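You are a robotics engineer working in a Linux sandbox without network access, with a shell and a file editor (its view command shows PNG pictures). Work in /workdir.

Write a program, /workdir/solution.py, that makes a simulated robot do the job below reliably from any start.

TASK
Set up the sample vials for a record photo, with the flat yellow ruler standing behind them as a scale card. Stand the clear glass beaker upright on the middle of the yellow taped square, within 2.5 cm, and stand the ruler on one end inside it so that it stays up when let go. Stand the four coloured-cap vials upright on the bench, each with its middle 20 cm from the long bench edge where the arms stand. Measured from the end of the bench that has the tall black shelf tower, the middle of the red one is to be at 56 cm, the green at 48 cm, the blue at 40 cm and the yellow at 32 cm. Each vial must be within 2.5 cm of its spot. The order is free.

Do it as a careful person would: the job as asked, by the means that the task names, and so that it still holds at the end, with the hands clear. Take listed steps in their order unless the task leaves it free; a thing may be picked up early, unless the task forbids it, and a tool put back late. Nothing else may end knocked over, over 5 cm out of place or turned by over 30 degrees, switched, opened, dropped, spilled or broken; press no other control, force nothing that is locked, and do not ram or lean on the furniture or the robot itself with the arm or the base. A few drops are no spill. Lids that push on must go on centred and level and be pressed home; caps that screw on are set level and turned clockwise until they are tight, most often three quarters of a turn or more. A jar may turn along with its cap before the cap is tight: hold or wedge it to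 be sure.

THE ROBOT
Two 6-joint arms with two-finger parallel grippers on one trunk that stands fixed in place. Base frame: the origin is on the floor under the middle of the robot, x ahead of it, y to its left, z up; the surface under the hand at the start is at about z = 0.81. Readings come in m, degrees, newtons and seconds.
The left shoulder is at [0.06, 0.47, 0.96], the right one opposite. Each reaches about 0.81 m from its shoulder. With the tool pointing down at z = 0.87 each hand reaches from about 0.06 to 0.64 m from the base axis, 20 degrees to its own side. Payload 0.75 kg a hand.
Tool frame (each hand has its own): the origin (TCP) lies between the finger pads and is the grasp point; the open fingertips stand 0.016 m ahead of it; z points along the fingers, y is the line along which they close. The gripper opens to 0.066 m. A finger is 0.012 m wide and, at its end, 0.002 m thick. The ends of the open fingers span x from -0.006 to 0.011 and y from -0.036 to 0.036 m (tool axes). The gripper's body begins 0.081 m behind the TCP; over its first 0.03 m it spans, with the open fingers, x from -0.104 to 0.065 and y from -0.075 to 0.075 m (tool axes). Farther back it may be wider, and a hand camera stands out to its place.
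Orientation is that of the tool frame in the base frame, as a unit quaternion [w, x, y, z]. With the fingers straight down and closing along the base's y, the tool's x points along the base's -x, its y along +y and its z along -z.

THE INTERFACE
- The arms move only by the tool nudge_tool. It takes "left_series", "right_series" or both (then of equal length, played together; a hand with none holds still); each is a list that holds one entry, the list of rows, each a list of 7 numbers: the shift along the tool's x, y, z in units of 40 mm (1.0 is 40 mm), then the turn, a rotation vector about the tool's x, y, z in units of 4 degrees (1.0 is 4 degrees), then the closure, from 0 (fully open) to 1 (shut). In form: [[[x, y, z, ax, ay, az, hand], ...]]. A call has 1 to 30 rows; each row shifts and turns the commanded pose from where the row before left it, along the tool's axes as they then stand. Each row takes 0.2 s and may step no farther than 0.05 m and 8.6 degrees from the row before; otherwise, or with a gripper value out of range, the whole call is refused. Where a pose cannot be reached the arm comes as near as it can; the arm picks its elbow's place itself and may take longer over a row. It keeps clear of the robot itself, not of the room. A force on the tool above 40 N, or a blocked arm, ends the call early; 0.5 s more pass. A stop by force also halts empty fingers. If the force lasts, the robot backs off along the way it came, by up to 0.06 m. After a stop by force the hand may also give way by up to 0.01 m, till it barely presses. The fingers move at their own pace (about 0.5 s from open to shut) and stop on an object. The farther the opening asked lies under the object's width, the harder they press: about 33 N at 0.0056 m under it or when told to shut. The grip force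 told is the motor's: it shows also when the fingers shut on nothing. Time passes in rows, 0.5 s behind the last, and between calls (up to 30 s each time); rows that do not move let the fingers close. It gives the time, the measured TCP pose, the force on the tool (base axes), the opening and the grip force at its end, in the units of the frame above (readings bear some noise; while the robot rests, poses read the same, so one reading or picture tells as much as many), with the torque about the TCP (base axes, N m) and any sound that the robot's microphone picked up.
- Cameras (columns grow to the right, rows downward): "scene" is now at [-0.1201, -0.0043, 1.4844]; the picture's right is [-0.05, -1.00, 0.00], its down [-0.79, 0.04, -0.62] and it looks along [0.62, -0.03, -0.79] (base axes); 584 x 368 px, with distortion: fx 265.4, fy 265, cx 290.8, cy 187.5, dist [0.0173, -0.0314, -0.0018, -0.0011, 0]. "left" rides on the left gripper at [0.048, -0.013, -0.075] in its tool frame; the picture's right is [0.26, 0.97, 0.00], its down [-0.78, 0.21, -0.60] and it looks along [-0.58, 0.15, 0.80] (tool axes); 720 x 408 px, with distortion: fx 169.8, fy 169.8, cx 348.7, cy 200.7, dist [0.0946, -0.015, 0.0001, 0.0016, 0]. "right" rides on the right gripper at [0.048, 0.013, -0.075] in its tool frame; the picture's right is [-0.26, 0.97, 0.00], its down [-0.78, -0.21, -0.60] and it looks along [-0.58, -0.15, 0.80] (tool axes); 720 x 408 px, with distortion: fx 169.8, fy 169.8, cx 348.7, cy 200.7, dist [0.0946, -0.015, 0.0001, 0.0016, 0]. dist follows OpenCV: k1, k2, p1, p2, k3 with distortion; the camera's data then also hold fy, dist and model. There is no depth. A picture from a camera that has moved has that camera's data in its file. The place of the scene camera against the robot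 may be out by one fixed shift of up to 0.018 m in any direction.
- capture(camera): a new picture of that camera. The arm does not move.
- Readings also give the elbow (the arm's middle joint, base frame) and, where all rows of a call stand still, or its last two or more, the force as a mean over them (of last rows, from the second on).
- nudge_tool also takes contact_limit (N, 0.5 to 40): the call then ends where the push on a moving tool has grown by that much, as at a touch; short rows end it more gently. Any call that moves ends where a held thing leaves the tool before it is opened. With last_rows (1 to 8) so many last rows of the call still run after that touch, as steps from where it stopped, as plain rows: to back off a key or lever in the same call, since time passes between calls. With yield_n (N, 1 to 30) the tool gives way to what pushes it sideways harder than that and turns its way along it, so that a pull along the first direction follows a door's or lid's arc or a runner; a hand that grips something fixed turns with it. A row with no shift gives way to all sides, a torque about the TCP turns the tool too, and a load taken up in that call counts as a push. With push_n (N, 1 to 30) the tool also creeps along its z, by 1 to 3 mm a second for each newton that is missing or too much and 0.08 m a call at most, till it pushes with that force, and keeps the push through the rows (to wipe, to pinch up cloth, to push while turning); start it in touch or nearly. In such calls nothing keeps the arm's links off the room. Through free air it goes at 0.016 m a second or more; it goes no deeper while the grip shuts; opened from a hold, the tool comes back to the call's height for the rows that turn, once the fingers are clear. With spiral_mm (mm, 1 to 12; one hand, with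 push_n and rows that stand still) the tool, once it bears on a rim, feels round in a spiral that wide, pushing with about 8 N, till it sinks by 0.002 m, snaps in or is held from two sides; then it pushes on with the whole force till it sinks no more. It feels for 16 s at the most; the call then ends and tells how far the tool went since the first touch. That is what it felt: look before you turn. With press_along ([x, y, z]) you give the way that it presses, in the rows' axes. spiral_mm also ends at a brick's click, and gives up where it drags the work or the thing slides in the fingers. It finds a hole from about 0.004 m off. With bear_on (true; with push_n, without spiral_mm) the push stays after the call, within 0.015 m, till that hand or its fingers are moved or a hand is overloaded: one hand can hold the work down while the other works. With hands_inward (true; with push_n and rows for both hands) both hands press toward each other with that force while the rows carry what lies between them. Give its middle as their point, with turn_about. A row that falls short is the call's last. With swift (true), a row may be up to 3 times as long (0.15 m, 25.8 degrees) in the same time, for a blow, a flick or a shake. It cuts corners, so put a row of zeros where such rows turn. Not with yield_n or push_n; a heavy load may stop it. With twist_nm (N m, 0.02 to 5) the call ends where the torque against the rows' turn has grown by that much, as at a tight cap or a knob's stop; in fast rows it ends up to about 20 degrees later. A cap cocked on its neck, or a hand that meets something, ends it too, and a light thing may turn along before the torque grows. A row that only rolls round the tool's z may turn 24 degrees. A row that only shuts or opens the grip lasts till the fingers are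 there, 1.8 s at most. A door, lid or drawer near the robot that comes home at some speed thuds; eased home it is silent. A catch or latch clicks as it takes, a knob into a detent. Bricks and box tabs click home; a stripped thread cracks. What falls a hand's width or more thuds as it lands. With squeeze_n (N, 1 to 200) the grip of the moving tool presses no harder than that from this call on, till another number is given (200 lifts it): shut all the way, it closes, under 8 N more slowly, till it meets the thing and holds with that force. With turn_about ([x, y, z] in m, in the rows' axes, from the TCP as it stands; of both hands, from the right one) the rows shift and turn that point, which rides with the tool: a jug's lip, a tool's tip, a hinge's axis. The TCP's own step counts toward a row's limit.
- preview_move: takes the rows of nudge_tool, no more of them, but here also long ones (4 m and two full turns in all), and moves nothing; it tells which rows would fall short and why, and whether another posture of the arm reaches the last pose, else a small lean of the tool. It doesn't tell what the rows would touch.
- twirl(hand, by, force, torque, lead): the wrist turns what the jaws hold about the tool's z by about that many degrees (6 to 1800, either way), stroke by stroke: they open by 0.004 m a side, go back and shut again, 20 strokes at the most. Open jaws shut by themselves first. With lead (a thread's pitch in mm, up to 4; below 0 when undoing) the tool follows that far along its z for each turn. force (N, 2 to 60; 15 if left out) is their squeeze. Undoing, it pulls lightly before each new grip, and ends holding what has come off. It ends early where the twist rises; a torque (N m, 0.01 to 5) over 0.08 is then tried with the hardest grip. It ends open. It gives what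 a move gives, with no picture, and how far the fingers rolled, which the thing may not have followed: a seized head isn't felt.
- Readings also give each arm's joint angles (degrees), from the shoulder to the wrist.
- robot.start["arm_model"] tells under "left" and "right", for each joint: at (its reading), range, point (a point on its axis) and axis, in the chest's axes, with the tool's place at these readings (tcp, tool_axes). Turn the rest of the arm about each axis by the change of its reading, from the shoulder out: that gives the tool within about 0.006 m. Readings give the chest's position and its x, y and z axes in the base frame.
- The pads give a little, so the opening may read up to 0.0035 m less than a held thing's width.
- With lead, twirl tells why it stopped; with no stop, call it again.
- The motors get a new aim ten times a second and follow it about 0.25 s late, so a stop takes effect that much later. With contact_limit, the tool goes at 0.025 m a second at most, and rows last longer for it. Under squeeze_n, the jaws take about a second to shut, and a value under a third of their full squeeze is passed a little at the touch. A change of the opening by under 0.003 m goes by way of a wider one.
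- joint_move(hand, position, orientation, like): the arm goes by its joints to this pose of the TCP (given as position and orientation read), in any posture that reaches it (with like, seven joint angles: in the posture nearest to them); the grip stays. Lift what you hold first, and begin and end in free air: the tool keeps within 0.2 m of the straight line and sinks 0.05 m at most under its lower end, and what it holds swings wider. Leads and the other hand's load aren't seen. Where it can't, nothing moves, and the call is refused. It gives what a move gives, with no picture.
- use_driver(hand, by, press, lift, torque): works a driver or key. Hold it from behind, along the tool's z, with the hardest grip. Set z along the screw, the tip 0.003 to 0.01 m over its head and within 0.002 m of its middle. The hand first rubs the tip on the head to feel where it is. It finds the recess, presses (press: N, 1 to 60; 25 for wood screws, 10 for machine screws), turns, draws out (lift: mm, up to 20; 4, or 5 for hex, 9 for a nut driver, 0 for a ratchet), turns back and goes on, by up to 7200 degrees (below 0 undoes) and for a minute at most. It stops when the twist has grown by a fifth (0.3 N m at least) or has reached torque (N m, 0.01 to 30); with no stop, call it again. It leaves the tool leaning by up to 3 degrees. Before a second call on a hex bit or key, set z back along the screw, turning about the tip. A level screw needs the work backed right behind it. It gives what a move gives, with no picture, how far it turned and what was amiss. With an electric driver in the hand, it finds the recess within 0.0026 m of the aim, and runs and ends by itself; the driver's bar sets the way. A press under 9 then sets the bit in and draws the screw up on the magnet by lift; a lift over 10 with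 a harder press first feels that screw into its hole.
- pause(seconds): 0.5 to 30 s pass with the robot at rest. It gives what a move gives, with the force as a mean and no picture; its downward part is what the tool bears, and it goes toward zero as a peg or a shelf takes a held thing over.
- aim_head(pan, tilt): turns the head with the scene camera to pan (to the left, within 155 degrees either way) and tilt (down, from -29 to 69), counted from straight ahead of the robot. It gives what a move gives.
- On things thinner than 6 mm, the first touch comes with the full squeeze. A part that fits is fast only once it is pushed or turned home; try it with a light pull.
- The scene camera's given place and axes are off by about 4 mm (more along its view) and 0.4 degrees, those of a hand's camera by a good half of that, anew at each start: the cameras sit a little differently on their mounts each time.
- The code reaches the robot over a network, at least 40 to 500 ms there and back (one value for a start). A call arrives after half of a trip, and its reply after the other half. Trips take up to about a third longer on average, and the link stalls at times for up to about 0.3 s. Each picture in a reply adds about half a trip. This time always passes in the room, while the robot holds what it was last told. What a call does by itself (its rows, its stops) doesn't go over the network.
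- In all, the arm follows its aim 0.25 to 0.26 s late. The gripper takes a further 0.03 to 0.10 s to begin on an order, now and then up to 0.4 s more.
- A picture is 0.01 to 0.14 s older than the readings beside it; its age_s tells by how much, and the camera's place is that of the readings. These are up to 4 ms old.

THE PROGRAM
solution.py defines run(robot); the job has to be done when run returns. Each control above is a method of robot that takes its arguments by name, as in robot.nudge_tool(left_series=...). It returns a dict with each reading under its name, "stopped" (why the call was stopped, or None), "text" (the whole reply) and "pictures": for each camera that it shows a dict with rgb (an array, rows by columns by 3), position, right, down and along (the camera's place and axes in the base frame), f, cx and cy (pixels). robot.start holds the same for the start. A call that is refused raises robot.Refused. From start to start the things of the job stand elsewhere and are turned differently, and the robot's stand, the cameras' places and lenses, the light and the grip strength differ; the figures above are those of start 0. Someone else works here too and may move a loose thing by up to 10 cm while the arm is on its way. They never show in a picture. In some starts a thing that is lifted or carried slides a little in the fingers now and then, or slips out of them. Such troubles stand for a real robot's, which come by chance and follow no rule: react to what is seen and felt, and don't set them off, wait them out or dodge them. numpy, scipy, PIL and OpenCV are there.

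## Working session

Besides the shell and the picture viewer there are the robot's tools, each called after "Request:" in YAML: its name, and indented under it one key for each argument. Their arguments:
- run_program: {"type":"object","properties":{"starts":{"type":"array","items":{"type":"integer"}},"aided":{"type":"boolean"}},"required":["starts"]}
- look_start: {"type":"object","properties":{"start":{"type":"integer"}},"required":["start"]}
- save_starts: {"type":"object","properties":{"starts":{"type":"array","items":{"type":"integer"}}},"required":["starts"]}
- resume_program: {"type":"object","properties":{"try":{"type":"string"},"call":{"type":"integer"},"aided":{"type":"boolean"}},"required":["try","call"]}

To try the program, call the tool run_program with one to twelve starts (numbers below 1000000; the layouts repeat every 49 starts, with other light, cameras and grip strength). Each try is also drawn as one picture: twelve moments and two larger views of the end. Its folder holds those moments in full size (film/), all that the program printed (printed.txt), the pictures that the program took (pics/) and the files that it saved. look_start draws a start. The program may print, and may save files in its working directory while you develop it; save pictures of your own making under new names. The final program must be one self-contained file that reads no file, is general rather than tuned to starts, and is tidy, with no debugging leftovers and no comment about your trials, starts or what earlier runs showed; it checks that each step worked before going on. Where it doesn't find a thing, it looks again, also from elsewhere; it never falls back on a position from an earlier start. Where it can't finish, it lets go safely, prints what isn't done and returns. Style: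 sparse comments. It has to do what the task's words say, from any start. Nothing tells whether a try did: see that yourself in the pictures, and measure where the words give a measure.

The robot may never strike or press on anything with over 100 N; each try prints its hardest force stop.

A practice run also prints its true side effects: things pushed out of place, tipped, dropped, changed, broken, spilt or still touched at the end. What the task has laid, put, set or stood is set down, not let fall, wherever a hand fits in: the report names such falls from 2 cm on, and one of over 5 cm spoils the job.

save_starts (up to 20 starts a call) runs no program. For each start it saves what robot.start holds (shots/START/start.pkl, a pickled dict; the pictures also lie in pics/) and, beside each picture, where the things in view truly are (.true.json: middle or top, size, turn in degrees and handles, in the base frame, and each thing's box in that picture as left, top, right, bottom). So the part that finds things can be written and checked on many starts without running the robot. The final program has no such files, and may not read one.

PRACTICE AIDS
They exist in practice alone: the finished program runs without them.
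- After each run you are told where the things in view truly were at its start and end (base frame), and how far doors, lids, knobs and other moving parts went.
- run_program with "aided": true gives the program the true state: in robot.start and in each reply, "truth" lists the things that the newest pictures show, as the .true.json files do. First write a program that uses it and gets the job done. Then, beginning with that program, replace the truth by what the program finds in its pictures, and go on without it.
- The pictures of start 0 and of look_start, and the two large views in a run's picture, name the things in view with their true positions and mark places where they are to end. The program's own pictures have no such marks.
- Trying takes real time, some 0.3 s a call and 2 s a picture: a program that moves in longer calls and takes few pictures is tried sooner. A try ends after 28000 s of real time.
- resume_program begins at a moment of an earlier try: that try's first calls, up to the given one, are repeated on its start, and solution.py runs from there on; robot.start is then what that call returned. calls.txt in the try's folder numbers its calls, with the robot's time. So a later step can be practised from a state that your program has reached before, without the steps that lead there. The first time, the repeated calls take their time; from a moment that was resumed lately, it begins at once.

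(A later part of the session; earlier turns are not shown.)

```bash
cd /workdir/runs; for s in 103 116; do sed -n '/PLAN ru/,/PRINT ruler/p' 032_start$s/trace.txt | grep -v '^      T $' | grep -A14 -m1 'jaws 0.0' | cut -c1-170; echo; done; grep -A2 'PRINT ruler' 032_start52/trace.txt | head -0; grep 'SURVEY\|^PLAN' 032_start52/trace.txt | cut -c1-200; sed -n '/PLAN ru/,$p' 032_start14/trace.txt | grep -v '^      T $' | grep -A24 -m1 'jaws 0.0' | cut -c1-170
```

```text
  #64 l jaws 0.056 -> 55.8 0.1 [334.7  90.2 915.6]
  #65 l to [336.  91. 881.] err [ 0.9 -0.3  0.4] rot 0.3 F [-2.  3. -4.] w 55.8 (0.015,)
  #66 see left sq1.0 ru1.0 be0.5 ye1.0 bl1.0
  #67 l to [336.  90. 871.] err [ 0.9 -0.7 -0.7] rot 0.2 F [ 2. -1. -2.] w 55.8 (0.008, 0.7)
  #68 l to [336.  90. 838.] err [ 0.6 -0.1  3.6] rot 0.1 F [-2.  3. -1.] w 55.8 (0.008,)
  #69 see left sq0.6 ru1.0 be0.4 ye1.0 bl1.0
  #70 l to [335.  90. 836.] err [ 2.  -0.2  1.5] rot 0.2 F [-7.  9. -3.] w 55.8 (0.008, 0.7)
  #71 l to [335.  90. 836.] err [ 0.3  1.4 -1. ] rot 0.3 F [-7. 10. -4.] w 55.8 (0.008, 0.7)
  #72 l to [335.  90. 820.] err [1.5 0.9 5.8] rot 0.6 F [-10.  15.   2.] w 56.2 (0.005, 0.0)
  #73 l to [335.  90. 816.] err [ 2.8 -0.1  9.9] rot 0.8 F [-1.  1. 11.] w 56.7 (0.005, 0.0)
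  #74 l jaws 0.0 -> 32.9 30.8 [338.4  89.4 826. ]
  #75 l to [354.  98. 984.] err [ 2.2  1.8 -1.8] rot 0.6 F [-3.  7.  1.] w 32.9 (0.033,)
  #76 l to [ 460.  105. 1089.] err [-1.3 -1.  -0.7] rot 0.4 F [-2.  2. -1.] w 32.9 (0.018,)
      T ruler[ 466  107 1091]t90
  #77 see left ru0.2

  #35 l jaws 0.056 -> 55.7 0.0 [279.3  43.8 909.3]
  #36 l to [279.  44. 881.] err [-0.6  0.8 -4.2] rot 0.2 F [-1.  3. -5.] w 55.7 (0.015,)
  #37 see left sq0.9 ru1.0 be0.5 ye1.0 bl1.0
  #38 l to [278.  43. 871.] err [ 0.5  0.6 -0.7] rot 0.2 F [ 3. -7. -1.] w 55.7 (0.008, 0.7)
  #39 l to [278.  43. 838.] err [-0.2  0.5 -1.2] rot 0.3 F [-4.  8. -5.] w 55.7 (0.008,)
  #40 see left sq0.8 ru0.9 be0.4 ye1.0 bl1.0
  #41 l to [278.  43. 820.] err [0.7 0.1 4.8] rot 0.3 F [ 4. -9.  6.] w 56.5 (0.005, 0.0)
  #42 l to [278.  43. 816.] err [0.7 0.2 8.8] rot 0.6 F [-3.  7.  8.] w 56.4 (0.005, 0.0)
  #43 l jaws 0.0 -> 32.9 32.6 [279.3  42.1 825.6]
  #44 l to [346.  48. 983.] err [-1.9  2.5 -0.6] rot 0.4 F [-1.  2. -4.] w 32.9 (0.033,)
  #45 l to [ 469.   15. 1088.] err [ 0.7 -0.7 -3.9] rot 0.6 F [ 3. -6. -1.] w 32.9 (0.018,)
      T ruler[ 483    6 1085]t90
  #46 see left ru0.2
PRINT ruler: it is not in the hand as it was
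PLAN ru:l c3.2 t4 y-25 r473 ins-24/21

SURVEY t=7 bea[ 710. -181.] ben[ 288. -441.] blu[ 463. -265.] gre[565. 222.] red[482. 247.] rul[389.  -3. 812.] squ[603.  -5.] yel[ 536. -260.] ruler [97. -0.  0.] benchyaw -0.1
SURVEY t=22 bea[ 705. -191.] ben[ 283. -450.] blu[ 454. -273.] gre[558. 213.] red[475. 239.] rul[381. -10. 812.] squ[595. -14.] yel[ 526. -269.] ruler [96.5  0.   0. ] benchyaw -0.4
SURVEY t=40 bea[ 699. -193.] ben[ 282. -450.] blu[ 453. -274.] gre[558. 212.] red[475. 238.] rul[381. -10. 812.] squ[595. -15.] yel[ 526. -269.] ruler [96.5 -0.   0. ] benchyaw -0.4
PLAN be:r c9.4 t56 y22 r538 y22 r543
SURVEY t=93 bea[ 707. -186.] ben[ 278. -450.] blu[ 450. -275.] gre[556. 210.] red[474. 237.] rul[379. -11. 812.] squ[592. -17.] yel[ 522. -271.] ruler [96.4  0.   0. ] benchyaw -0.6
PLAN be:r c10.1 t56 y9 r542 y22 r540
SURVEY t=154 bea[591. -18.] ben[ 278. -450.] blu[ 449. -275.] gre[556. 210.] red[473. 237.] rul[378. -11. 812.] squ[591. -17.] yel[ 522. -271.] ruler [96.4  0.   0. ] benchyaw -0.6
PLAN ru:r c6.5 t12 y41 r529 ins23/21
SURVEY t=203 bea[589. -18.] ben[ 277. -450.] blu[ 448. -274.] gre[555. 210.] red[473. 237.] rul[437. -25. 812.] squ[590. -17.] yel[ 521. -271.] ruler [26.6 -0.   0. ] benchyaw -0.7
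PLAN ru:r c2.5 t20 y-23 r519 y36 r451
SURVEY t=263 bea[589. -18.] ben[ 277. -450.] blu[ 448. -274.] gre[555. 210.] red[472. 237.] rul[381. -48. 812.] squ[590. -17.] yel[ 520. -271.] ruler [70.8  0.   0. ] benchyaw -0.7
PLAN ru:r c3.9 t8 y18 r506 ins23/21
SURVEY t=340 bea[586. -18.] ben[ 276. -449.] blu[ 447. -274.] gre[554. 210.] red[472. 237.] rul[634.   1. 952.] squ[589. -17.] yel[ 520. -271.] ruler [ 21.7 -61.4   1.3] benchyaw -0.7
PLAN NONE
  #34 l jaws 0.056 -> 56.1 0.1 [335.2  20.2 911.6]
  #35 l to [336.  19. 882.] err [-0.1 -1.  -3.3] rot 0.1 F [ 12. -19.   0.] w 56.1 (0.015,)
  #36 see left sq0.9 ru1.0 be0.4 bl1.0
  #37 l to [335.  18. 872.] err [-1.2  1.7 -2.9] rot 0.5 F [-3.  3. -4.] w 56.1 (0.008, 0.7)
  #38 l to [335.  18. 839.] err [-0.6  1.  -1.8] rot 0.3 F [ 1. -3. -3.] w 56.1 (0.008,)
  #39 see left sq0.8 ru1.0 be0.6 bl1.0
  #40 l to [335.  17. 837.] err [ 1.2  0.3 -0.6] rot 0.2 F [-3.  5. -4.] w 56.1 (0.008, 0.7)
  #41 l to [335.  17. 821.] err [ 1.3  0.5 11.6] rot 0.8 F [ 2. -2. 13.] w 57.6 (0.005, 0.0)
  #42 l jaws 0.0 -> 32.9 23.6 [337.3  16.5 832.1]
  #43 l to [347.  25. 981.] err [ 2.3 -0.3 -1.6] rot 0.4 F [ 1.  1. -2.] w 32.9 (0.033,)
  #44 l to [ 472.   28. 1086.] err [ 1.1  0.1 -4.3] rot 0.5 F [-2.  3. -5.] w 32.9 (0.018,)
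      T ruler[ 479   22 1075]t88
  #45 see left ru0.4
      T ruler[ 479   22 1076]t88
  #46 see scene sq1.0 ru0.6 be1.0 re1.0 ye1.0 gr0.0 bl1.0
  #47 l to [ 537.   -2. 1091.] err [ 0.5  0.3 -1.7] rot 0.5 F [-2.  1. -2.] w 32.9 (0.012,)
      T ruler[ 546   -7 1087]t90
  #48 see left ru0.5
      T ruler[ 546   -7 1087]t90
  #49 see scene sq1.0 ru0.7 be1.0 re1.0 ye1.0 gr1.0 bl1.0
  #50 l to [ 534.   -2. 1089.] err [ 0.8  1.2 -1.4] rot 0.3 F [-2.  4. -3.] w 32.9 (0.012,)
  #51 l to [560. -14. 990.] err [ 0.9  1.6 -2.6] rot 0.3 F [ 3. -3. -5.] w 32.9 (0.008,)
  #52 l to [560. -14. 964.] err [ 0.2  0.6 10.6] rot 1.1 F [-4.  6.  1.] w 32.9 (0.005, 0.0)
  #53 l to [572. -19. 972.] err [ 0.4  0.1 -0.8] rot 0.2 F [ 2.  1. -2.] w 32.9 (0.006, 0.0)
  #54 l jaws 0.056 -> 56.2 0.1 [571.9 -19.1 971. ]
```

```bash
cd /workdir; ls; wc -l src/*.py; cat dev/build.py; cat src/a_base.py
```

```text
dev
heads
pics
runs
sets
shots
solution.py
src
start0
view
  357 src/a_base.py
  609 src/b_world.py
  328 src/c_plan.py
  102 src/d_hand.py
  272 src/e_job.py
 1668 total
import sys,glob
src=''.join(open(f).read() for f in sorted(glob.glob('/workdir/src/*.py')))
if 'final' not in sys.argv:
    p=open('/workdir/dev/p1.py').read(); d=p[p.index('def desc'):p.index('if __name__')]
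    src+=open('/workdir/dev/wrap.py').read().replace('OVERLAY\n',open('/workdir/dev/ov.py').read()).replace('DESC\n',d)
    for x in sys.argv[1:]: src+=open(x).read()
open('/workdir/solution.py','w').write(src); compile(src,'s','exec')
import dis,builtins,types
ns={}; code=compile(''.join(open(f).read() for f in sorted(glob.glob('/workdir/src/*.py'))),'s','exec'); exec(code,ns)
def walk(c):
    for i in dis.get_instructions(c):
        if i.opname=='LOAD_GLOBAL' and i.argval not in ns and not hasattr(builtins,i.argval): print('UNDEFINED',i.argval,c.co_name)
    for k in c.co_consts:
        if isinstance(k,types.CodeType): walk(k)
walk(code); print('built',src.count('\n'),'lines')
"""Sets up four sample vials and a ruler standing in a beaker for a record photo.

One filter estimates the things on the bench together with the errors of the cameras and
the arms. Every grasp is aimed from fresh pictures, and every result is looked at again.
"""
import collections
import contextlib
import itertools

import cv2
import numpy as np
from scipy.spatial import cKDTree
from scipy.spatial.transform import Rotation

BENCH_Z = 0.81
ROW_FROM_EDGE = 0.20
ROW_FROM_END = {"red": 0.56, "green": 0.48, "blue": 0.40, "yellow": 0.32}

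VIAL_H, VIAL_R, CAP_R, CAP_AT = 0.046, 0.0075, 0.0068, 0.0445
BEAKER_H, BEAKER_R = 0.095, 0.034
RULER_L, RULER_W, RULER_T, RULER_LEAN = 0.312, 0.034, 0.003, np.radians(29)
TAPE_AT, TAPE_W = 0.049, 0.008
HUES = {"red": (0, 20), "yellow": (54, 29), "green": (138, 35), "blue": (213, 25)}

HANDS = ("left", "right")
OPEN, TIP = 0.066, 0.016
# Finger sections in the tool frame: z, x from, x to, then y from, y to beyond the pad.
FINGER = np.array([[0.016, -0.0055, 0.005, 0.0, 0.002],
                   [-0.040, -0.017, 0.016, 0.005, 0.023],
                   [-0.055, -0.022, 0.023, 0.006, 0.027],
                   [-0.081, -0.022, 0.018, 0.007, 0.028]])
UP = np.array([0.0, 0.0, 1.0])


class Trouble(Exception):
    """A step did not go as planned."""


def unit(v):
    return v / np.maximum(np.linalg.norm(v, axis=-1, keepdims=True), 1e-12)


def turn(vector):
    return cv2.Rodrigues(np.array(vector, float))[0]


def turn_of(matrix):
    return Rotation.from_matrix(matrix).as_rotvec()


def heading(yaw):
    return np.stack([np.cos(yaw), np.sin(yaw), np.zeros_like(yaw, float)], -1)


def on_bench(xy, height=0.0):
    xy = np.asarray(xy, float)[..., :2]
    return np.concatenate([xy, np.full(xy.shape[:-1] + (1,), BENCH_Z + height)], -1)


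def wrap(angle, period=2 * np.pi):
    return (angle + period / 2) % period - period / 2


def tool_axes(yaw, tilt):
    """The tool leaning from straight down by tilt, toward yaw; its fingers close level."""
    return turn(UP * yaw) @ turn([0, np.pi - tilt, 0])


def ruler_axes(state):
    return turn(UP * state[3]) @ turn([0, state[4], 0]) @ turn([state[5], 0, 0])


def compose(frame, pose):
    return frame[0] + frame[1] @ pose[0], frame[1] @ pose[1]


def relative(frame, pose):
    return frame[1].T @ (pose[0] - frame[0]), frame[1].T @ pose[1]


def shifted(pose, vector):
    return pose[0] + vector, pose[1]


def carried(pose, points):
    return points @ pose[1].T + pose[0]


def facing(pose):
    return np.arctan2(-pose[1][0, 1], pose[1][1, 1])


def blend(a, b, share):
    return a[0] + share * (b[0] - a[0]), turn(share * turn_of(b[1] @ a[1].T)) @ a[1]


def trace(waypoints, step):
    """Poses after the first waypoint, at most step apart; a turn counts as a 0.25 m lever's arc."""
    poses = []
    for a, b in zip(waypoints, waypoints[1:]):
        length = max(np.linalg.norm(b[0] - a[0]), 0.25 * np.linalg.norm(turn_of(b[1] @ a[1].T)))
        count = int(np.ceil(length / step))
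        poses += [blend(a, b, (k + 1) / count) for k in range(count)]
    return poses or [waypoints[-1]]


class Arm:
    """Kinematics of one arm, in radians and the base frame."""

    JOINTS = [0, 1, 3, 4, 5, 6]

    def __init__(self, model, chest):
        pick = lambda key: np.array(model[key], float)[self.JOINTS]
        self.zero, self.range = np.radians(pick("at")), np.radians(pick("range"))
        self.axes, self.points = unit(pick("axis")), pick("point") + chest
        self.tcp = np.array(model["tcp"]) + chest
        self.tool = Rotation.from_matrix(np.array(model["tool_axes"]).T).as_matrix()
        self.shoulder = self.points[1]
        self.wrist_back = np.linalg.norm(self.tcp - self.points[4])
        self.links = np.linalg.norm(np.diff(self.points[[1, 2, 4]], axis=0), axis=1)

    def chain(self, q):
        R, t, axes, points = np.eye(3), np.zeros(3), [], []
        for axis, point, angle in zip(self.axes, self.points, q - self.zero):
            axes.append(R @ axis)
            points.append(R @ point + t)
            R = R @ turn(axis * angle)
            t = points[-1] - R @ point
        return R @ self.tcp + t, R @ self.tool, np.array(axes), np.array(points)

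    def pose(self, q):
        return self.chain(q)[:2]

    def jacobian(self, q):
        p, _, axes, points = self.chain(q)
        return np.vstack([np.cross(axes, p - points).T, axes.T])

    def solve(self, p, R, q):
        q = np.array(q, float)
        for _ in range(40):
            here, now, axes, points = self.chain(q)
            error = np.r_[p - here, 0.2 * turn_of(R @ now.T)]
            if np.linalg.norm(error) < 2e-5:
                break
            J = np.vstack([np.cross(axes, here - points).T, 0.2 * axes.T])
            step = np.linalg.solve(J.T @ J + 2e-5 * np.eye(6), J.T @ error)
            q += step / max(1.0, np.abs(step).max() / 0.3)
        return q

    def azimuth(self, p):
        return np.arctan2(p[1] - self.shoulder[1], p[0] - self.shoulder[0])

    def wrist(self, p, R):
        return p - self.wrist_back * R[:, 2] - self.shoulder

    def bend(self, p, R):
        """Angle between the forearm and the tool; the wrist is singular where it is zero."""
        wrist = self.wrist(p, R)
        length, (upper, fore) = np.linalg.norm(wrist), self.links
        cosine = np.clip((fore ** 2 + length ** 2 - upper ** 2) / (2 * fore * length), -1, 1)
        forearm = turn(unit(np.cross(UP, wrist)) * np.arccos(cosine)) @ unit(wrist)
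        return np.arccos(np.clip(forearm @ R[:, 2], -1, 1))


class Picture:
    """A white-balanced picture with its lens; position and axes are the best known pose."""

    def __init__(self, camera, data):
        self.camera = camera
        self.position = self.read_position = np.array(data["position"], float)
        axes = np.array([data["right"], data["down"], data["along"]], float).T
        self.axes = self.read_axes = Rotation.from_matrix(axes).as_matrix()
        self.f = np.array([data["f"], data.get("fy", data["f"])], float)
        self.centre = np.array([data["cx"], data["cy"]], float)
        self.dist = np.array(data.get("dist", np.zeros(5)), float)
        rgb = np.asarray(data["rgb"], np.float32)
        self.size = np.array(rgb.shape[1::-1])
        self.hidden = np.zeros(rgb.shape[:2], np.float32)
        self.widest = np.linalg.norm(self.rays([[0, 0], self.size], np.eye(3))[:, :2], axis=1).max()

        glare = np.clip((rgb[..., :2].min(2) - 235) / 15, 0, 1)
        burnt = np.clip((rgb.min(2, keepdims=True) - 195) / 30, 0, 1)
        grey = rgb.mean(2)
        low, high = np.percentile(grey, [15, 60])
        cast = np.median(rgb[(grey >= low) & (grey <= high)], axis=0) + 1.0
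        rgb = rgb * (cast.mean() / cast)
        self.grey = rgb.mean(2)
        self.light = np.log(self.grey + 12.0)
        self.warmth = (rgb @ [0.5, 0.5, -0.6]).astype(np.float32)
        rgb = cv2.GaussianBlur(rgb + burnt * (self.grey[..., None] - rgb), (0, 0), 0.6)
        hue = cv2.cvtColor(rgb, cv2.COLOR_RGB2HSV)[..., 0]
        chroma, value = rgb.max(2) - rgb.min(2), rgb.max(2)
        self.tint, self.vivid = {}, {}
        for name, (middle, half) in HUES.items():
            fits = np.clip(3.0 - 3.0 * np.abs(wrap(hue - middle, 360.0)) / half + 0.75, 0, 1)
            self.tint[name] = (chroma * fits).astype(np.float32)
            self.vivid[name] = self.tint[name] / (value + 50.0)
        self.yellowish = np.maximum(np.clip(self.vivid["yellow"] / 0.15, 0, 1), glare)
        self.cache = {}

    def project(self, points, pose=None):
        position, axes = pose or (self.position, self.axes)
        local = (points - position) @ axes
        depth = np.maximum(local[..., 2], 1e-6)
        x, y = local[..., 0] / depth, local[..., 1] / depth
        r2 = x * x + y * y
        beyond = r2 > 1.2 * self.widest ** 2
        r2 = np.where(beyond, 0.0, r2)
        k1, k2, p1, p2, k3 = self.dist
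        gain = 1 + r2 * (k1 + r2 * (k2 + r2 * k3))
        bent = np.stack([x * gain + 2 * p1 * x * y + p2 * (r2 + 2 * x * x),
                         y * gain + 2 * p2 * x * y + p1 * (r2 + 2 * y * y)], -1)
        return np.where(beyond[..., None], -1e4, bent * self.f + self.centre)

    def rays(self, pixels, axes=None):
        flat = ((np.array(pixels, float) - self.centre) / self.f).reshape(-1, 1, 2)
        flat = cv2.undistortPointsIter(flat, np.eye(3), self.dist, None, None, (3, 50, 1e-8))
        return np.c_[flat[:, 0], np.ones(len(flat))] @ (self.axes if axes is None else axes).T

    def at_height(self, pixel, height):
        ray = self.rays([pixel])[0]
        return self.position + ray * (BENCH_Z + height - self.position[2]) / min(ray[2], -1e-3)

    def sample(self, image, pixels, outside=0.0):
        flat = np.asarray(pixels, np.float32).reshape(-1, 2)
        grid = np.resize(flat, (len(flat) // 1024 + 1, 1024, 2))
        values = cv2.remap(image, grid, None, cv2.INTER_LINEAR, borderValue=(outside,) * 4)
        return values.reshape((-1,) + image.shape[2:])[:len(flat)].reshape(
            np.shape(pixels)[:-1] + image.shape[2:])

    def shows(self, pixels, margin=3):
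        inside = ((pixels > margin) & (pixels < self.size - 1 - margin)).all(-1)
        return inside & (self.sample(self.hidden, pixels) < 0.5)

    def hide(self, points):
        pixels = self.project(points)
        pixels = pixels[pixels[:, 0] > -5e3]
        if len(pixels) > 2:
            hull = cv2.convexHull(pixels.round().astype(np.int32))
            cv2.fillConvexPoly(self.hidden, hull, 1.0)
            cv2.polylines(self.hidden, [hull], True, 1.0, 7)

    def normals(self, points, along, outward=None):
        """Unit normals in the picture of lines through the points."""
        pixels = self.project(points)
        tangent = unit(self.project(points + 1e-4 * along) - pixels)
        normal = np.stack([-tangent[..., 1], tangent[..., 0]], -1)
        if outward is not None:
            out = self.project(points + 1e-4 * outward) - pixels
            normal *= np.sign((normal * out).sum(-1, keepdims=True))
        return normal

    def pixel_size(self, points):
        """Pixels per metre at the points, across the line of sight."""
        sight = unit(points - self.position)
        first = unit(np.cross(sight, self.axes[:, 1]))
        steps = [self.project(points + 1e-3 * way) - self.project(points)
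                 for way in (first, np.cross(sight, first))]
        return np.sqrt(np.abs(np.linalg.det(np.stack(steps, -1)))) / 1e-3

    def blobs(self, colour):
        """Rows of column, row, diameter and vividness of the round patches of a cap colour."""
        if colour not in self.cache:
            tint, vivid = self.tint[colour], self.vivid[colour]
            crest = cv2.dilate(tint, np.ones((7, 7), np.uint8))
            mask = (vivid > 0.085) & (tint > 0.45 * crest)
            count, labels, stats, _ = cv2.connectedComponentsWithStats(mask.astype(np.uint8))
            found = []
            for label in range(1, count):
                left, top, width, height, area = stats[label]
                if area < 3 or max(width, height) > 70:
                    continue
                box = np.s_[top:top + height, left:left + width]
                rows, columns = np.nonzero(labels[box] == label)
                weight = tint[box][rows, columns]
                vividness = np.percentile(vivid[box][rows, columns], 80)
                middle = np.array([columns @ weight, rows @ weight]) / weight.sum()
                if area > 30:
                    shape = cv2.moments(cv2.convexHull(np.c_[columns, rows].astype(np.int32)))
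                    if shape["m00"] > 15:
                        middle = np.array([shape["m10"], shape["m01"]]) / shape["m00"]
                        area = shape["m00"] + width + height
                if vividness > 0.12 and max(width, height) < 2.2 * np.sqrt(area) + 1:
                    found.append([*(middle + [left, top]), np.sqrt(area * 4 / np.pi), vividness])
            self.cache[colour] = np.array(found).reshape(-1, 4)
        return self.cache[colour]

    def gaps(self, name):
        """Each pixel's distance from the nearest one that may belong to the named thing."""
        mask = np.zeros(self.hidden.shape, np.uint8)
        if name in HUES:
            columns, rows = self.blobs(name)[:, :2].round().astype(int).T
            mask[rows, columns] = 1
        else:
            crest = cv2.dilate(self.warmth, np.ones((5, 5)))
            mask[(self.yellowish > 0.7) & (self.warmth > 0.6 * crest)] = 1
            if name == "ruler":
                mask -= cv2.erode(mask, np.ones((3, 3), np.uint8))
        return np.minimum(cv2.distanceTransform(1 - mask, cv2.DIST_L2, 3), 1e3)

    def grain(self):
        """Per pixel, the fine edges' direction as a doubled angle, and how faint they are."""
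        if "grain" not in self.cache:
            light = cv2.GaussianBlur(self.light, (0, 0), 0.6)
            gx, gy = (cv2.Scharr(light, cv2.CV_32F, k, 1 - k) for k in (1, 0))
            tensor = cv2.GaussianBlur(np.dstack([gx * gx - gy * gy, 2 * gx * gy, gx * gx + gy * gy]),
                                      (0, 0), 0.9)
            floor = 6.0 * np.median(tensor[..., 2][self.hidden < 0.5][::7])
            contrast = cv2.morphologyEx(cv2.GaussianBlur(self.light, (0, 0), 1.2), cv2.MORPH_GRADIENT, np.ones((5, 5)))
            self.cache["grain"] = np.dstack([tensor[..., :2] / (tensor[..., 2:] + floor) * (1 - self.hidden[..., None]),
                                             np.clip((0.8 - contrast) / 0.3, 0, 1)])
        return self.cache["grain"]

    def edginess(self, points, along, faint):
        """How well edges run along lines through the points, and which points the picture shows."""
        pixels, normal = self.project(points), self.normals(points, along)
        grain = self.sample(self.grain(), pixels)
        fit = (grain[..., 0] * (normal[..., 0] ** 2 - normal[..., 1] ** 2)
               + grain[..., 1] * 2 * normal[..., 0] * normal[..., 1])
        return fit * (grain[..., 2] if faint else 1), self.shows(pixels)


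class Belief:
    """A Gaussian over named blocks of numbers."""

    def __init__(self):
        self.mean, self.cov, self.index = np.zeros(0), np.zeros((0, 0)), {}

    def __getitem__(self, name):
        return self.mean[self.index[name]]

    def reset(self, name, mean, spread):
        if name not in self.index:
            self.index[name] = len(self.mean) + np.arange(len(mean))
            self.mean, self.cov = np.pad(self.mean, (0, len(mean))), np.pad(self.cov, (0, len(mean)))
        index = self.index[name]
        self.mean[index] = mean
        self.cov[index], self.cov[:, index] = 0.0, 0.0
        self.cov[np.ix_(index, index)] = spread if np.ndim(spread) == 2 else np.diag(np.square(spread))

    def fade(self, name, keep, sigma):
        index = self.index[name]
        self.mean[index] *= keep
        self.cov[index] *= keep
        self.cov[:, index] *= keep
        self.cov[index, index] += (1 - keep ** 2) * np.square(sigma)

    def gain(self, index, J):
        """Kalman gain for rows J over the numbers at index, scaled to unit noise."""
        inner = np.eye(len(index)) + J.T @ J @ self.cov[np.ix_(index, index)]
        return self.cov[:, index] @ np.linalg.solve(inner, J.T)

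    def absorb(self, index, J, innovation):
        gain = self.gain(index, J)
        self.mean += gain @ innovation
        self.cov -= gain @ J @ self.cov[index]
        self.cov = (self.cov + self.cov.T) / 2
```

```bash
cd /workdir; cat src/e_job.py
```

```text
class Job:
    ORDER = ("beaker", "ruler", "blue", "yellow", "green", "red")
    MOST_MOVES, MOST_FAILURES = 40, 12

    def __init__(self, robot):
        self.robot, self.world = robot, World(robot.start)
        self.planner = Planner(self.world)
        self.hands = {name: Hand(robot, self.world, name) for name in HANDS}
        self.failures, self.blocked = collections.Counter(), None
        self.mishaps = (Trouble, robot.Refused)

    def look(self, camera):
        data = self.robot.capture(camera=camera)["pictures"][camera]
        return self.world.admit(camera, data, OPEN if camera == "scene" else self.hands[camera].opening)

    def survey(self):
        """Finds everything anew, with both hands out of the way."""
        world = self.world
        scene = world.overview = self.look("scene")
        if "square" not in world.placed:
            world.find_square(scene)
        if "ruler" not in world.placed:
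            world.find_lying_ruler(scene)
        for colour in set(HUES) - world.placed:
            world.find_vial([scene], colour)
        world.track(scene)
        views = [scene]
        for hand in reversed(HANDS):
            views.append(self.look(hand))
            world.track(views[-1])
        if "square" in world.placed and "bench" not in world.placed:
            world.find_bench(scene, views[1:])
            for view in views:
                world.track(view)
        for view in views:
            world.repose(view)
        for colour in HUES:
            world.find_vial(views, colour)
        world.find_ruler(views)
        world.find_beaker(views)

    def turn_head(self, pan):
        self.robot.aim_head(pan=pan, tilt=50)
        self.world.belief.fade("scene", 0.9, World.SCENE)

    def survey_from(self, lookout):
        self.turn_head(lookout.pan)
        for hand in self.hands.values():
            with contextlib.suppress(*self.mishaps):
                self.travel(hand, lookout_pose(hand.name, lookout), gripper_points(OPEN), step=0.03)
        self.survey()
        self.turn_head(LOOKOUTS[0].pan)
        for hand in self.hands.values():
            self.park(hand)

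    def goal(self, name):
        if name not in HUES:
            return self.world.belief["square"][:2]
        bench = self.world.belief["bench"]
        return bench[:2] + (turn(UP * bench[2]) @ [ROW_FROM_EDGE, ROW_FROM_END[name], 0])[:2]

    def is_done(self, name, tolerance=0.011):
        world = self.world
        if not {name, "square", "bench"} <= world.placed:
            return False
        if name == "ruler":
            return world.ruler_stands()
        if name == "beaker":
            tolerance = max(tolerance, 0.021 if self.is_done("ruler") else 0.014)
        return world.lying.get(name) is None and np.linalg.norm(world.belief[name][:2] - self.goal(name)) < tolerance

    def travel(self, hand, goal, shape, without=(), step=0.022):
        waypoints, _ = self.planner.route(hand.name, hand.q, hand.pose, goal, shape, self.planner.obstacles(without))
        if waypoints is None:
            raise Trouble(f"the {hand.name} hand has no clear way")
        hand.follow(waypoints[1:], step)

    def park(self, hand):
        goal = lookout_pose(hand.name)
        try:
            self.travel(hand, goal, gripper_points(hand.opening), step=0.03)
        except self.mishaps:
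            back = -0.06 * unit(hand.arm.wrist(*hand.pose) * [1, 1, 0])
            with contextlib.suppress(*self.mishaps):
                hand.follow([shifted(hand.pose, back + max(goal[0][2] - hand.pose[0][2], 0) * UP)], 0.012)
        hand.jump(goal)
        hand.set_jaws(OPEN)

    def confirm(self, hand, name, reach=0.007):
        """Looks through the hand's camera; the thing has to be where it is believed to be."""
        world, picture = self.world, self.look(hand.name)
        world.loosen(name)
        seen = world.track(picture)
        there = world.track_beaker(picture, reach) if name == "beaker" else seen.get(name, 0) > 0.5
        if name == "yellow" and not there:  # its cap may merge with the tape or the ruler behind it
            there = paleness(picture, world.belief[name], world.frame(name)[1][:, 2]) > 0.6
        if not there:
            world.loosen(hand.name, np.radians([0.7] * 6))
            raise Trouble("it is not where it was")
        if world.lying.get(name) is not None:
            world.track_fallen(picture, name)

    def take(self, hand, plan):
        """Closes in on the thing by sight and grips it. Gives the tool's pose in the thing's frame."""
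        name, world = plan.name, self.world
        stance = relative(world.frame(name), plan.pick)

        def grasp():
            return compose(compose(world.frame(name), stance), plan.grip)

        self.travel(hand, view_pose(name, grasp()), gripper_points(OPEN), step=0.03)
        self.confirm(hand, name, 0.018)
        hand.set_jaws(JAWS[name])
        hand.follow([shifted(grasp(), HOVER * UP)], 0.015)
        self.confirm(hand, name)
        hand.settle(shifted(grasp(), 0.045 * UP), 0.004)
        if name == "ruler":
            hand.follow([shifted(grasp(), 0.012 * UP)], 0.008)
            self.confirm(hand, name)
            hand.settle(shifted(grasp(), 0.010 * UP))
            hand.touch_down(grasp(), lag=0.006)
        else:
            hand.follow([grasp()], 0.008)
            self.confirm(hand, name)
            hand.settle(grasp())
        grip = relative(compose(world.frame(name), stance), hand.pose)
        hand.trail = [hand.pose]
        hand.set_jaws(0.0, 6)
        self.check_hold(hand, name)
        return grip

    @staticmethod
    def check_hold(hand, name):
        if not hand.holds(name):
            raise Trouble(f"the {hand.name} hand has no proper hold of it")

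    def move(self, hand, plan):
        """Takes a thing and sets it down on the plan's place."""
        name, world, load = plan.name, self.world, self.planner.load(plan.name)
        self.take(hand, plan)
        world.placed -= load
        hand.follow([shifted(hand.pose, self.planner.lift_off(name, plan.pick))], 0.008)
        self.check_hold(hand, name)
        release = compose(plan.place, plan.grip)
        if name == "beaker":
            release = shifted(release, -PINCH_DRAW * plan.place[1][:, 0])
        self.travel(hand, shifted(release, LIFT * UP), self.planner.loaded_shape(plan), step=0.015)
        self.check_hold(hand, name)
        world.track(self.look(hand.name))
        hand.settle(shifted(release, 0.015 * UP), 0.003)
        hand.touch_down(release)
        if "ruler" in load:
            world.put_ruler(compose(plan.place, relative(plan.pick, world.ruler_pose())), World.RULER_LET_GO)
        if name != "ruler" and is_upright(plan.place):
            world.stand(name, plan.place[0])

    def stand_ruler(self, hand, plan):
        """Raises the ruler, lowers it into the beaker by sight and leans it on the rim."""
        world = self.world

        def holding(frame):
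            return compose(frame, relative(world.ruler_pose(), hand.pose))

        def stage(number):
            return holding(insertion(world.belief["beaker"], *plan.slant)[number])

        grip = self.take(hand, plan)
        world.put_ruler(relative(grip, (np.zeros(3), np.eye(3))), [0.006, 0.001, 0.001, 0.01, 0.05, 0.03], hand.name)
        hand.follow([holding(frame) for frame in self.planner.raising(hand.name, world.ruler_pose())], 0.033)
        self.check_hold(hand, "ruler")
        self.travel(hand, stage(0), self.planner.loaded_shape(plan), {"ruler"}, 0.018)
        for _ in range(2):
            world.loosen_grip()
            for camera in (hand.name, "scene"):
                picture = self.look(camera)
                if world.track(picture).get("ruler", 0) < 0.3:
                    raise Trouble("it is not in the hand as it was")
            hand.follow([stage(1)], 0.012)
        if not world.beaker_stayed(picture):
            raise Trouble("the beaker is not where it was")
        hand.settle(stage(1), 0.003)
        hand.follow([stage(2)], 0.008)
        hand.touch_down(stage(3))
        hand.follow([shifted(stage(4), max(hand.pose[0][2] - stage(3)[0][2], -0.005) * UP)], 0.006, 0.0)
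        world.put_ruler(world.ruler_pose(), World.RULER_LET_GO)

    def attempt(self, plan):
        """Carries out a plan. If it goes wrong, what is still held goes back where it was."""
        hand, name, world = self.hands[plan.hand], plan.name, self.world
        try:
            (self.stand_ruler if plan.slant else self.move)(hand, plan)
        except self.mishaps as trouble:
            print(f"{name}: {trouble}")
            self.failures[name] += 1
            world.placed.discard(name)
            if hand.holds(name):
                with contextlib.suppress(*self.mishaps):
                    hand.retrace()
                    hand.touch_down(hand.trail[0], 0.03)
        world.ruler_hand = None
        with contextlib.suppress(*self.mishaps):
            hand.set_jaws(max(JAWS[name], hand.opening), 5)
            hand.follow([shifted(hand.pose, -0.06 * hand.pose[1][:, 2] if name == "ruler" else HOVER * UP)], 0.008)
        self.park(hand)

    def next_plan(self):
        """A plan for the first thing that can be moved; those that keep failing wait till last."""
        if not {"square", "bench"} <= self.world.placed:
            return None
        names = [name for name in self.ORDER
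                 if name in self.world.placed and not self.is_done(name)
                 and self.failures[name] < self.MOST_FAILURES and (name != "ruler" or self.is_done("beaker"))]
        names.sort(key=lambda name: (name != self.blocked, self.failures[name] // 4))
        for name in names:
            plan = self.planner.plan(name, self.goal(name))
            if plan:
                return plan
        for name in names:
            plan = self.planner.clearance(name, self.goal(name))
            if plan:
                self.blocked = name
                self.failures[name] += 1
                return plan
        return None

    def find_work(self):
        """The next plan, after looking from elsewhere too while something is missing or undone."""
        self.survey()
        plan = self.next_plan()
        for lookout in LOOKOUTS[1:]:
            if plan or all(map(self.is_done, self.ORDER)):
                break
            self.survey_from(lookout)
            plan = self.next_plan()
        return plan

    def prepare(self):
        """Parks the hands, and learns the arms' errors from there and from their first pictures."""
        world = self.world
        first = [world.admit(hand, self.robot.start["pictures"][hand]) for hand in HANDS]
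        self.turn_head(LOOKOUTS[0].pan)
        for hand in self.hands.values():
            hand.jump(lookout_pose(hand.name))
        self.survey()
        for picture in first:
            world.note_posture(picture.camera, picture.joints)
            world.track(picture)
        if "bench" in world.placed:  # its near edge shows truly only from above it
            over_edge = LOOKOUTS[0]._replace(x=world.belief["bench"][0] + 0.07)
            if over_edge.x > LOOKOUTS[0].x + 0.03:
                self.survey_from(over_edge)

    def run(self):
        try:
            self.prepare()
            plan = self.find_work()
            for _ in range(self.MOST_MOVES):
                if plan is None:
                    break
                self.attempt(plan)
                plan = self.find_work()
        except self.mishaps as trouble:
            print(f"giving up: {trouble}")
        undone = [name if name in SHAPES.keys() - HUES else name + " vial"
                  for name in self.ORDER if not self.is_done(name, 0.021)]
        print("not in place: " + ", ".join(undone) if undone else "everything is in place")


def run(robot):
    Job(robot).run()
```

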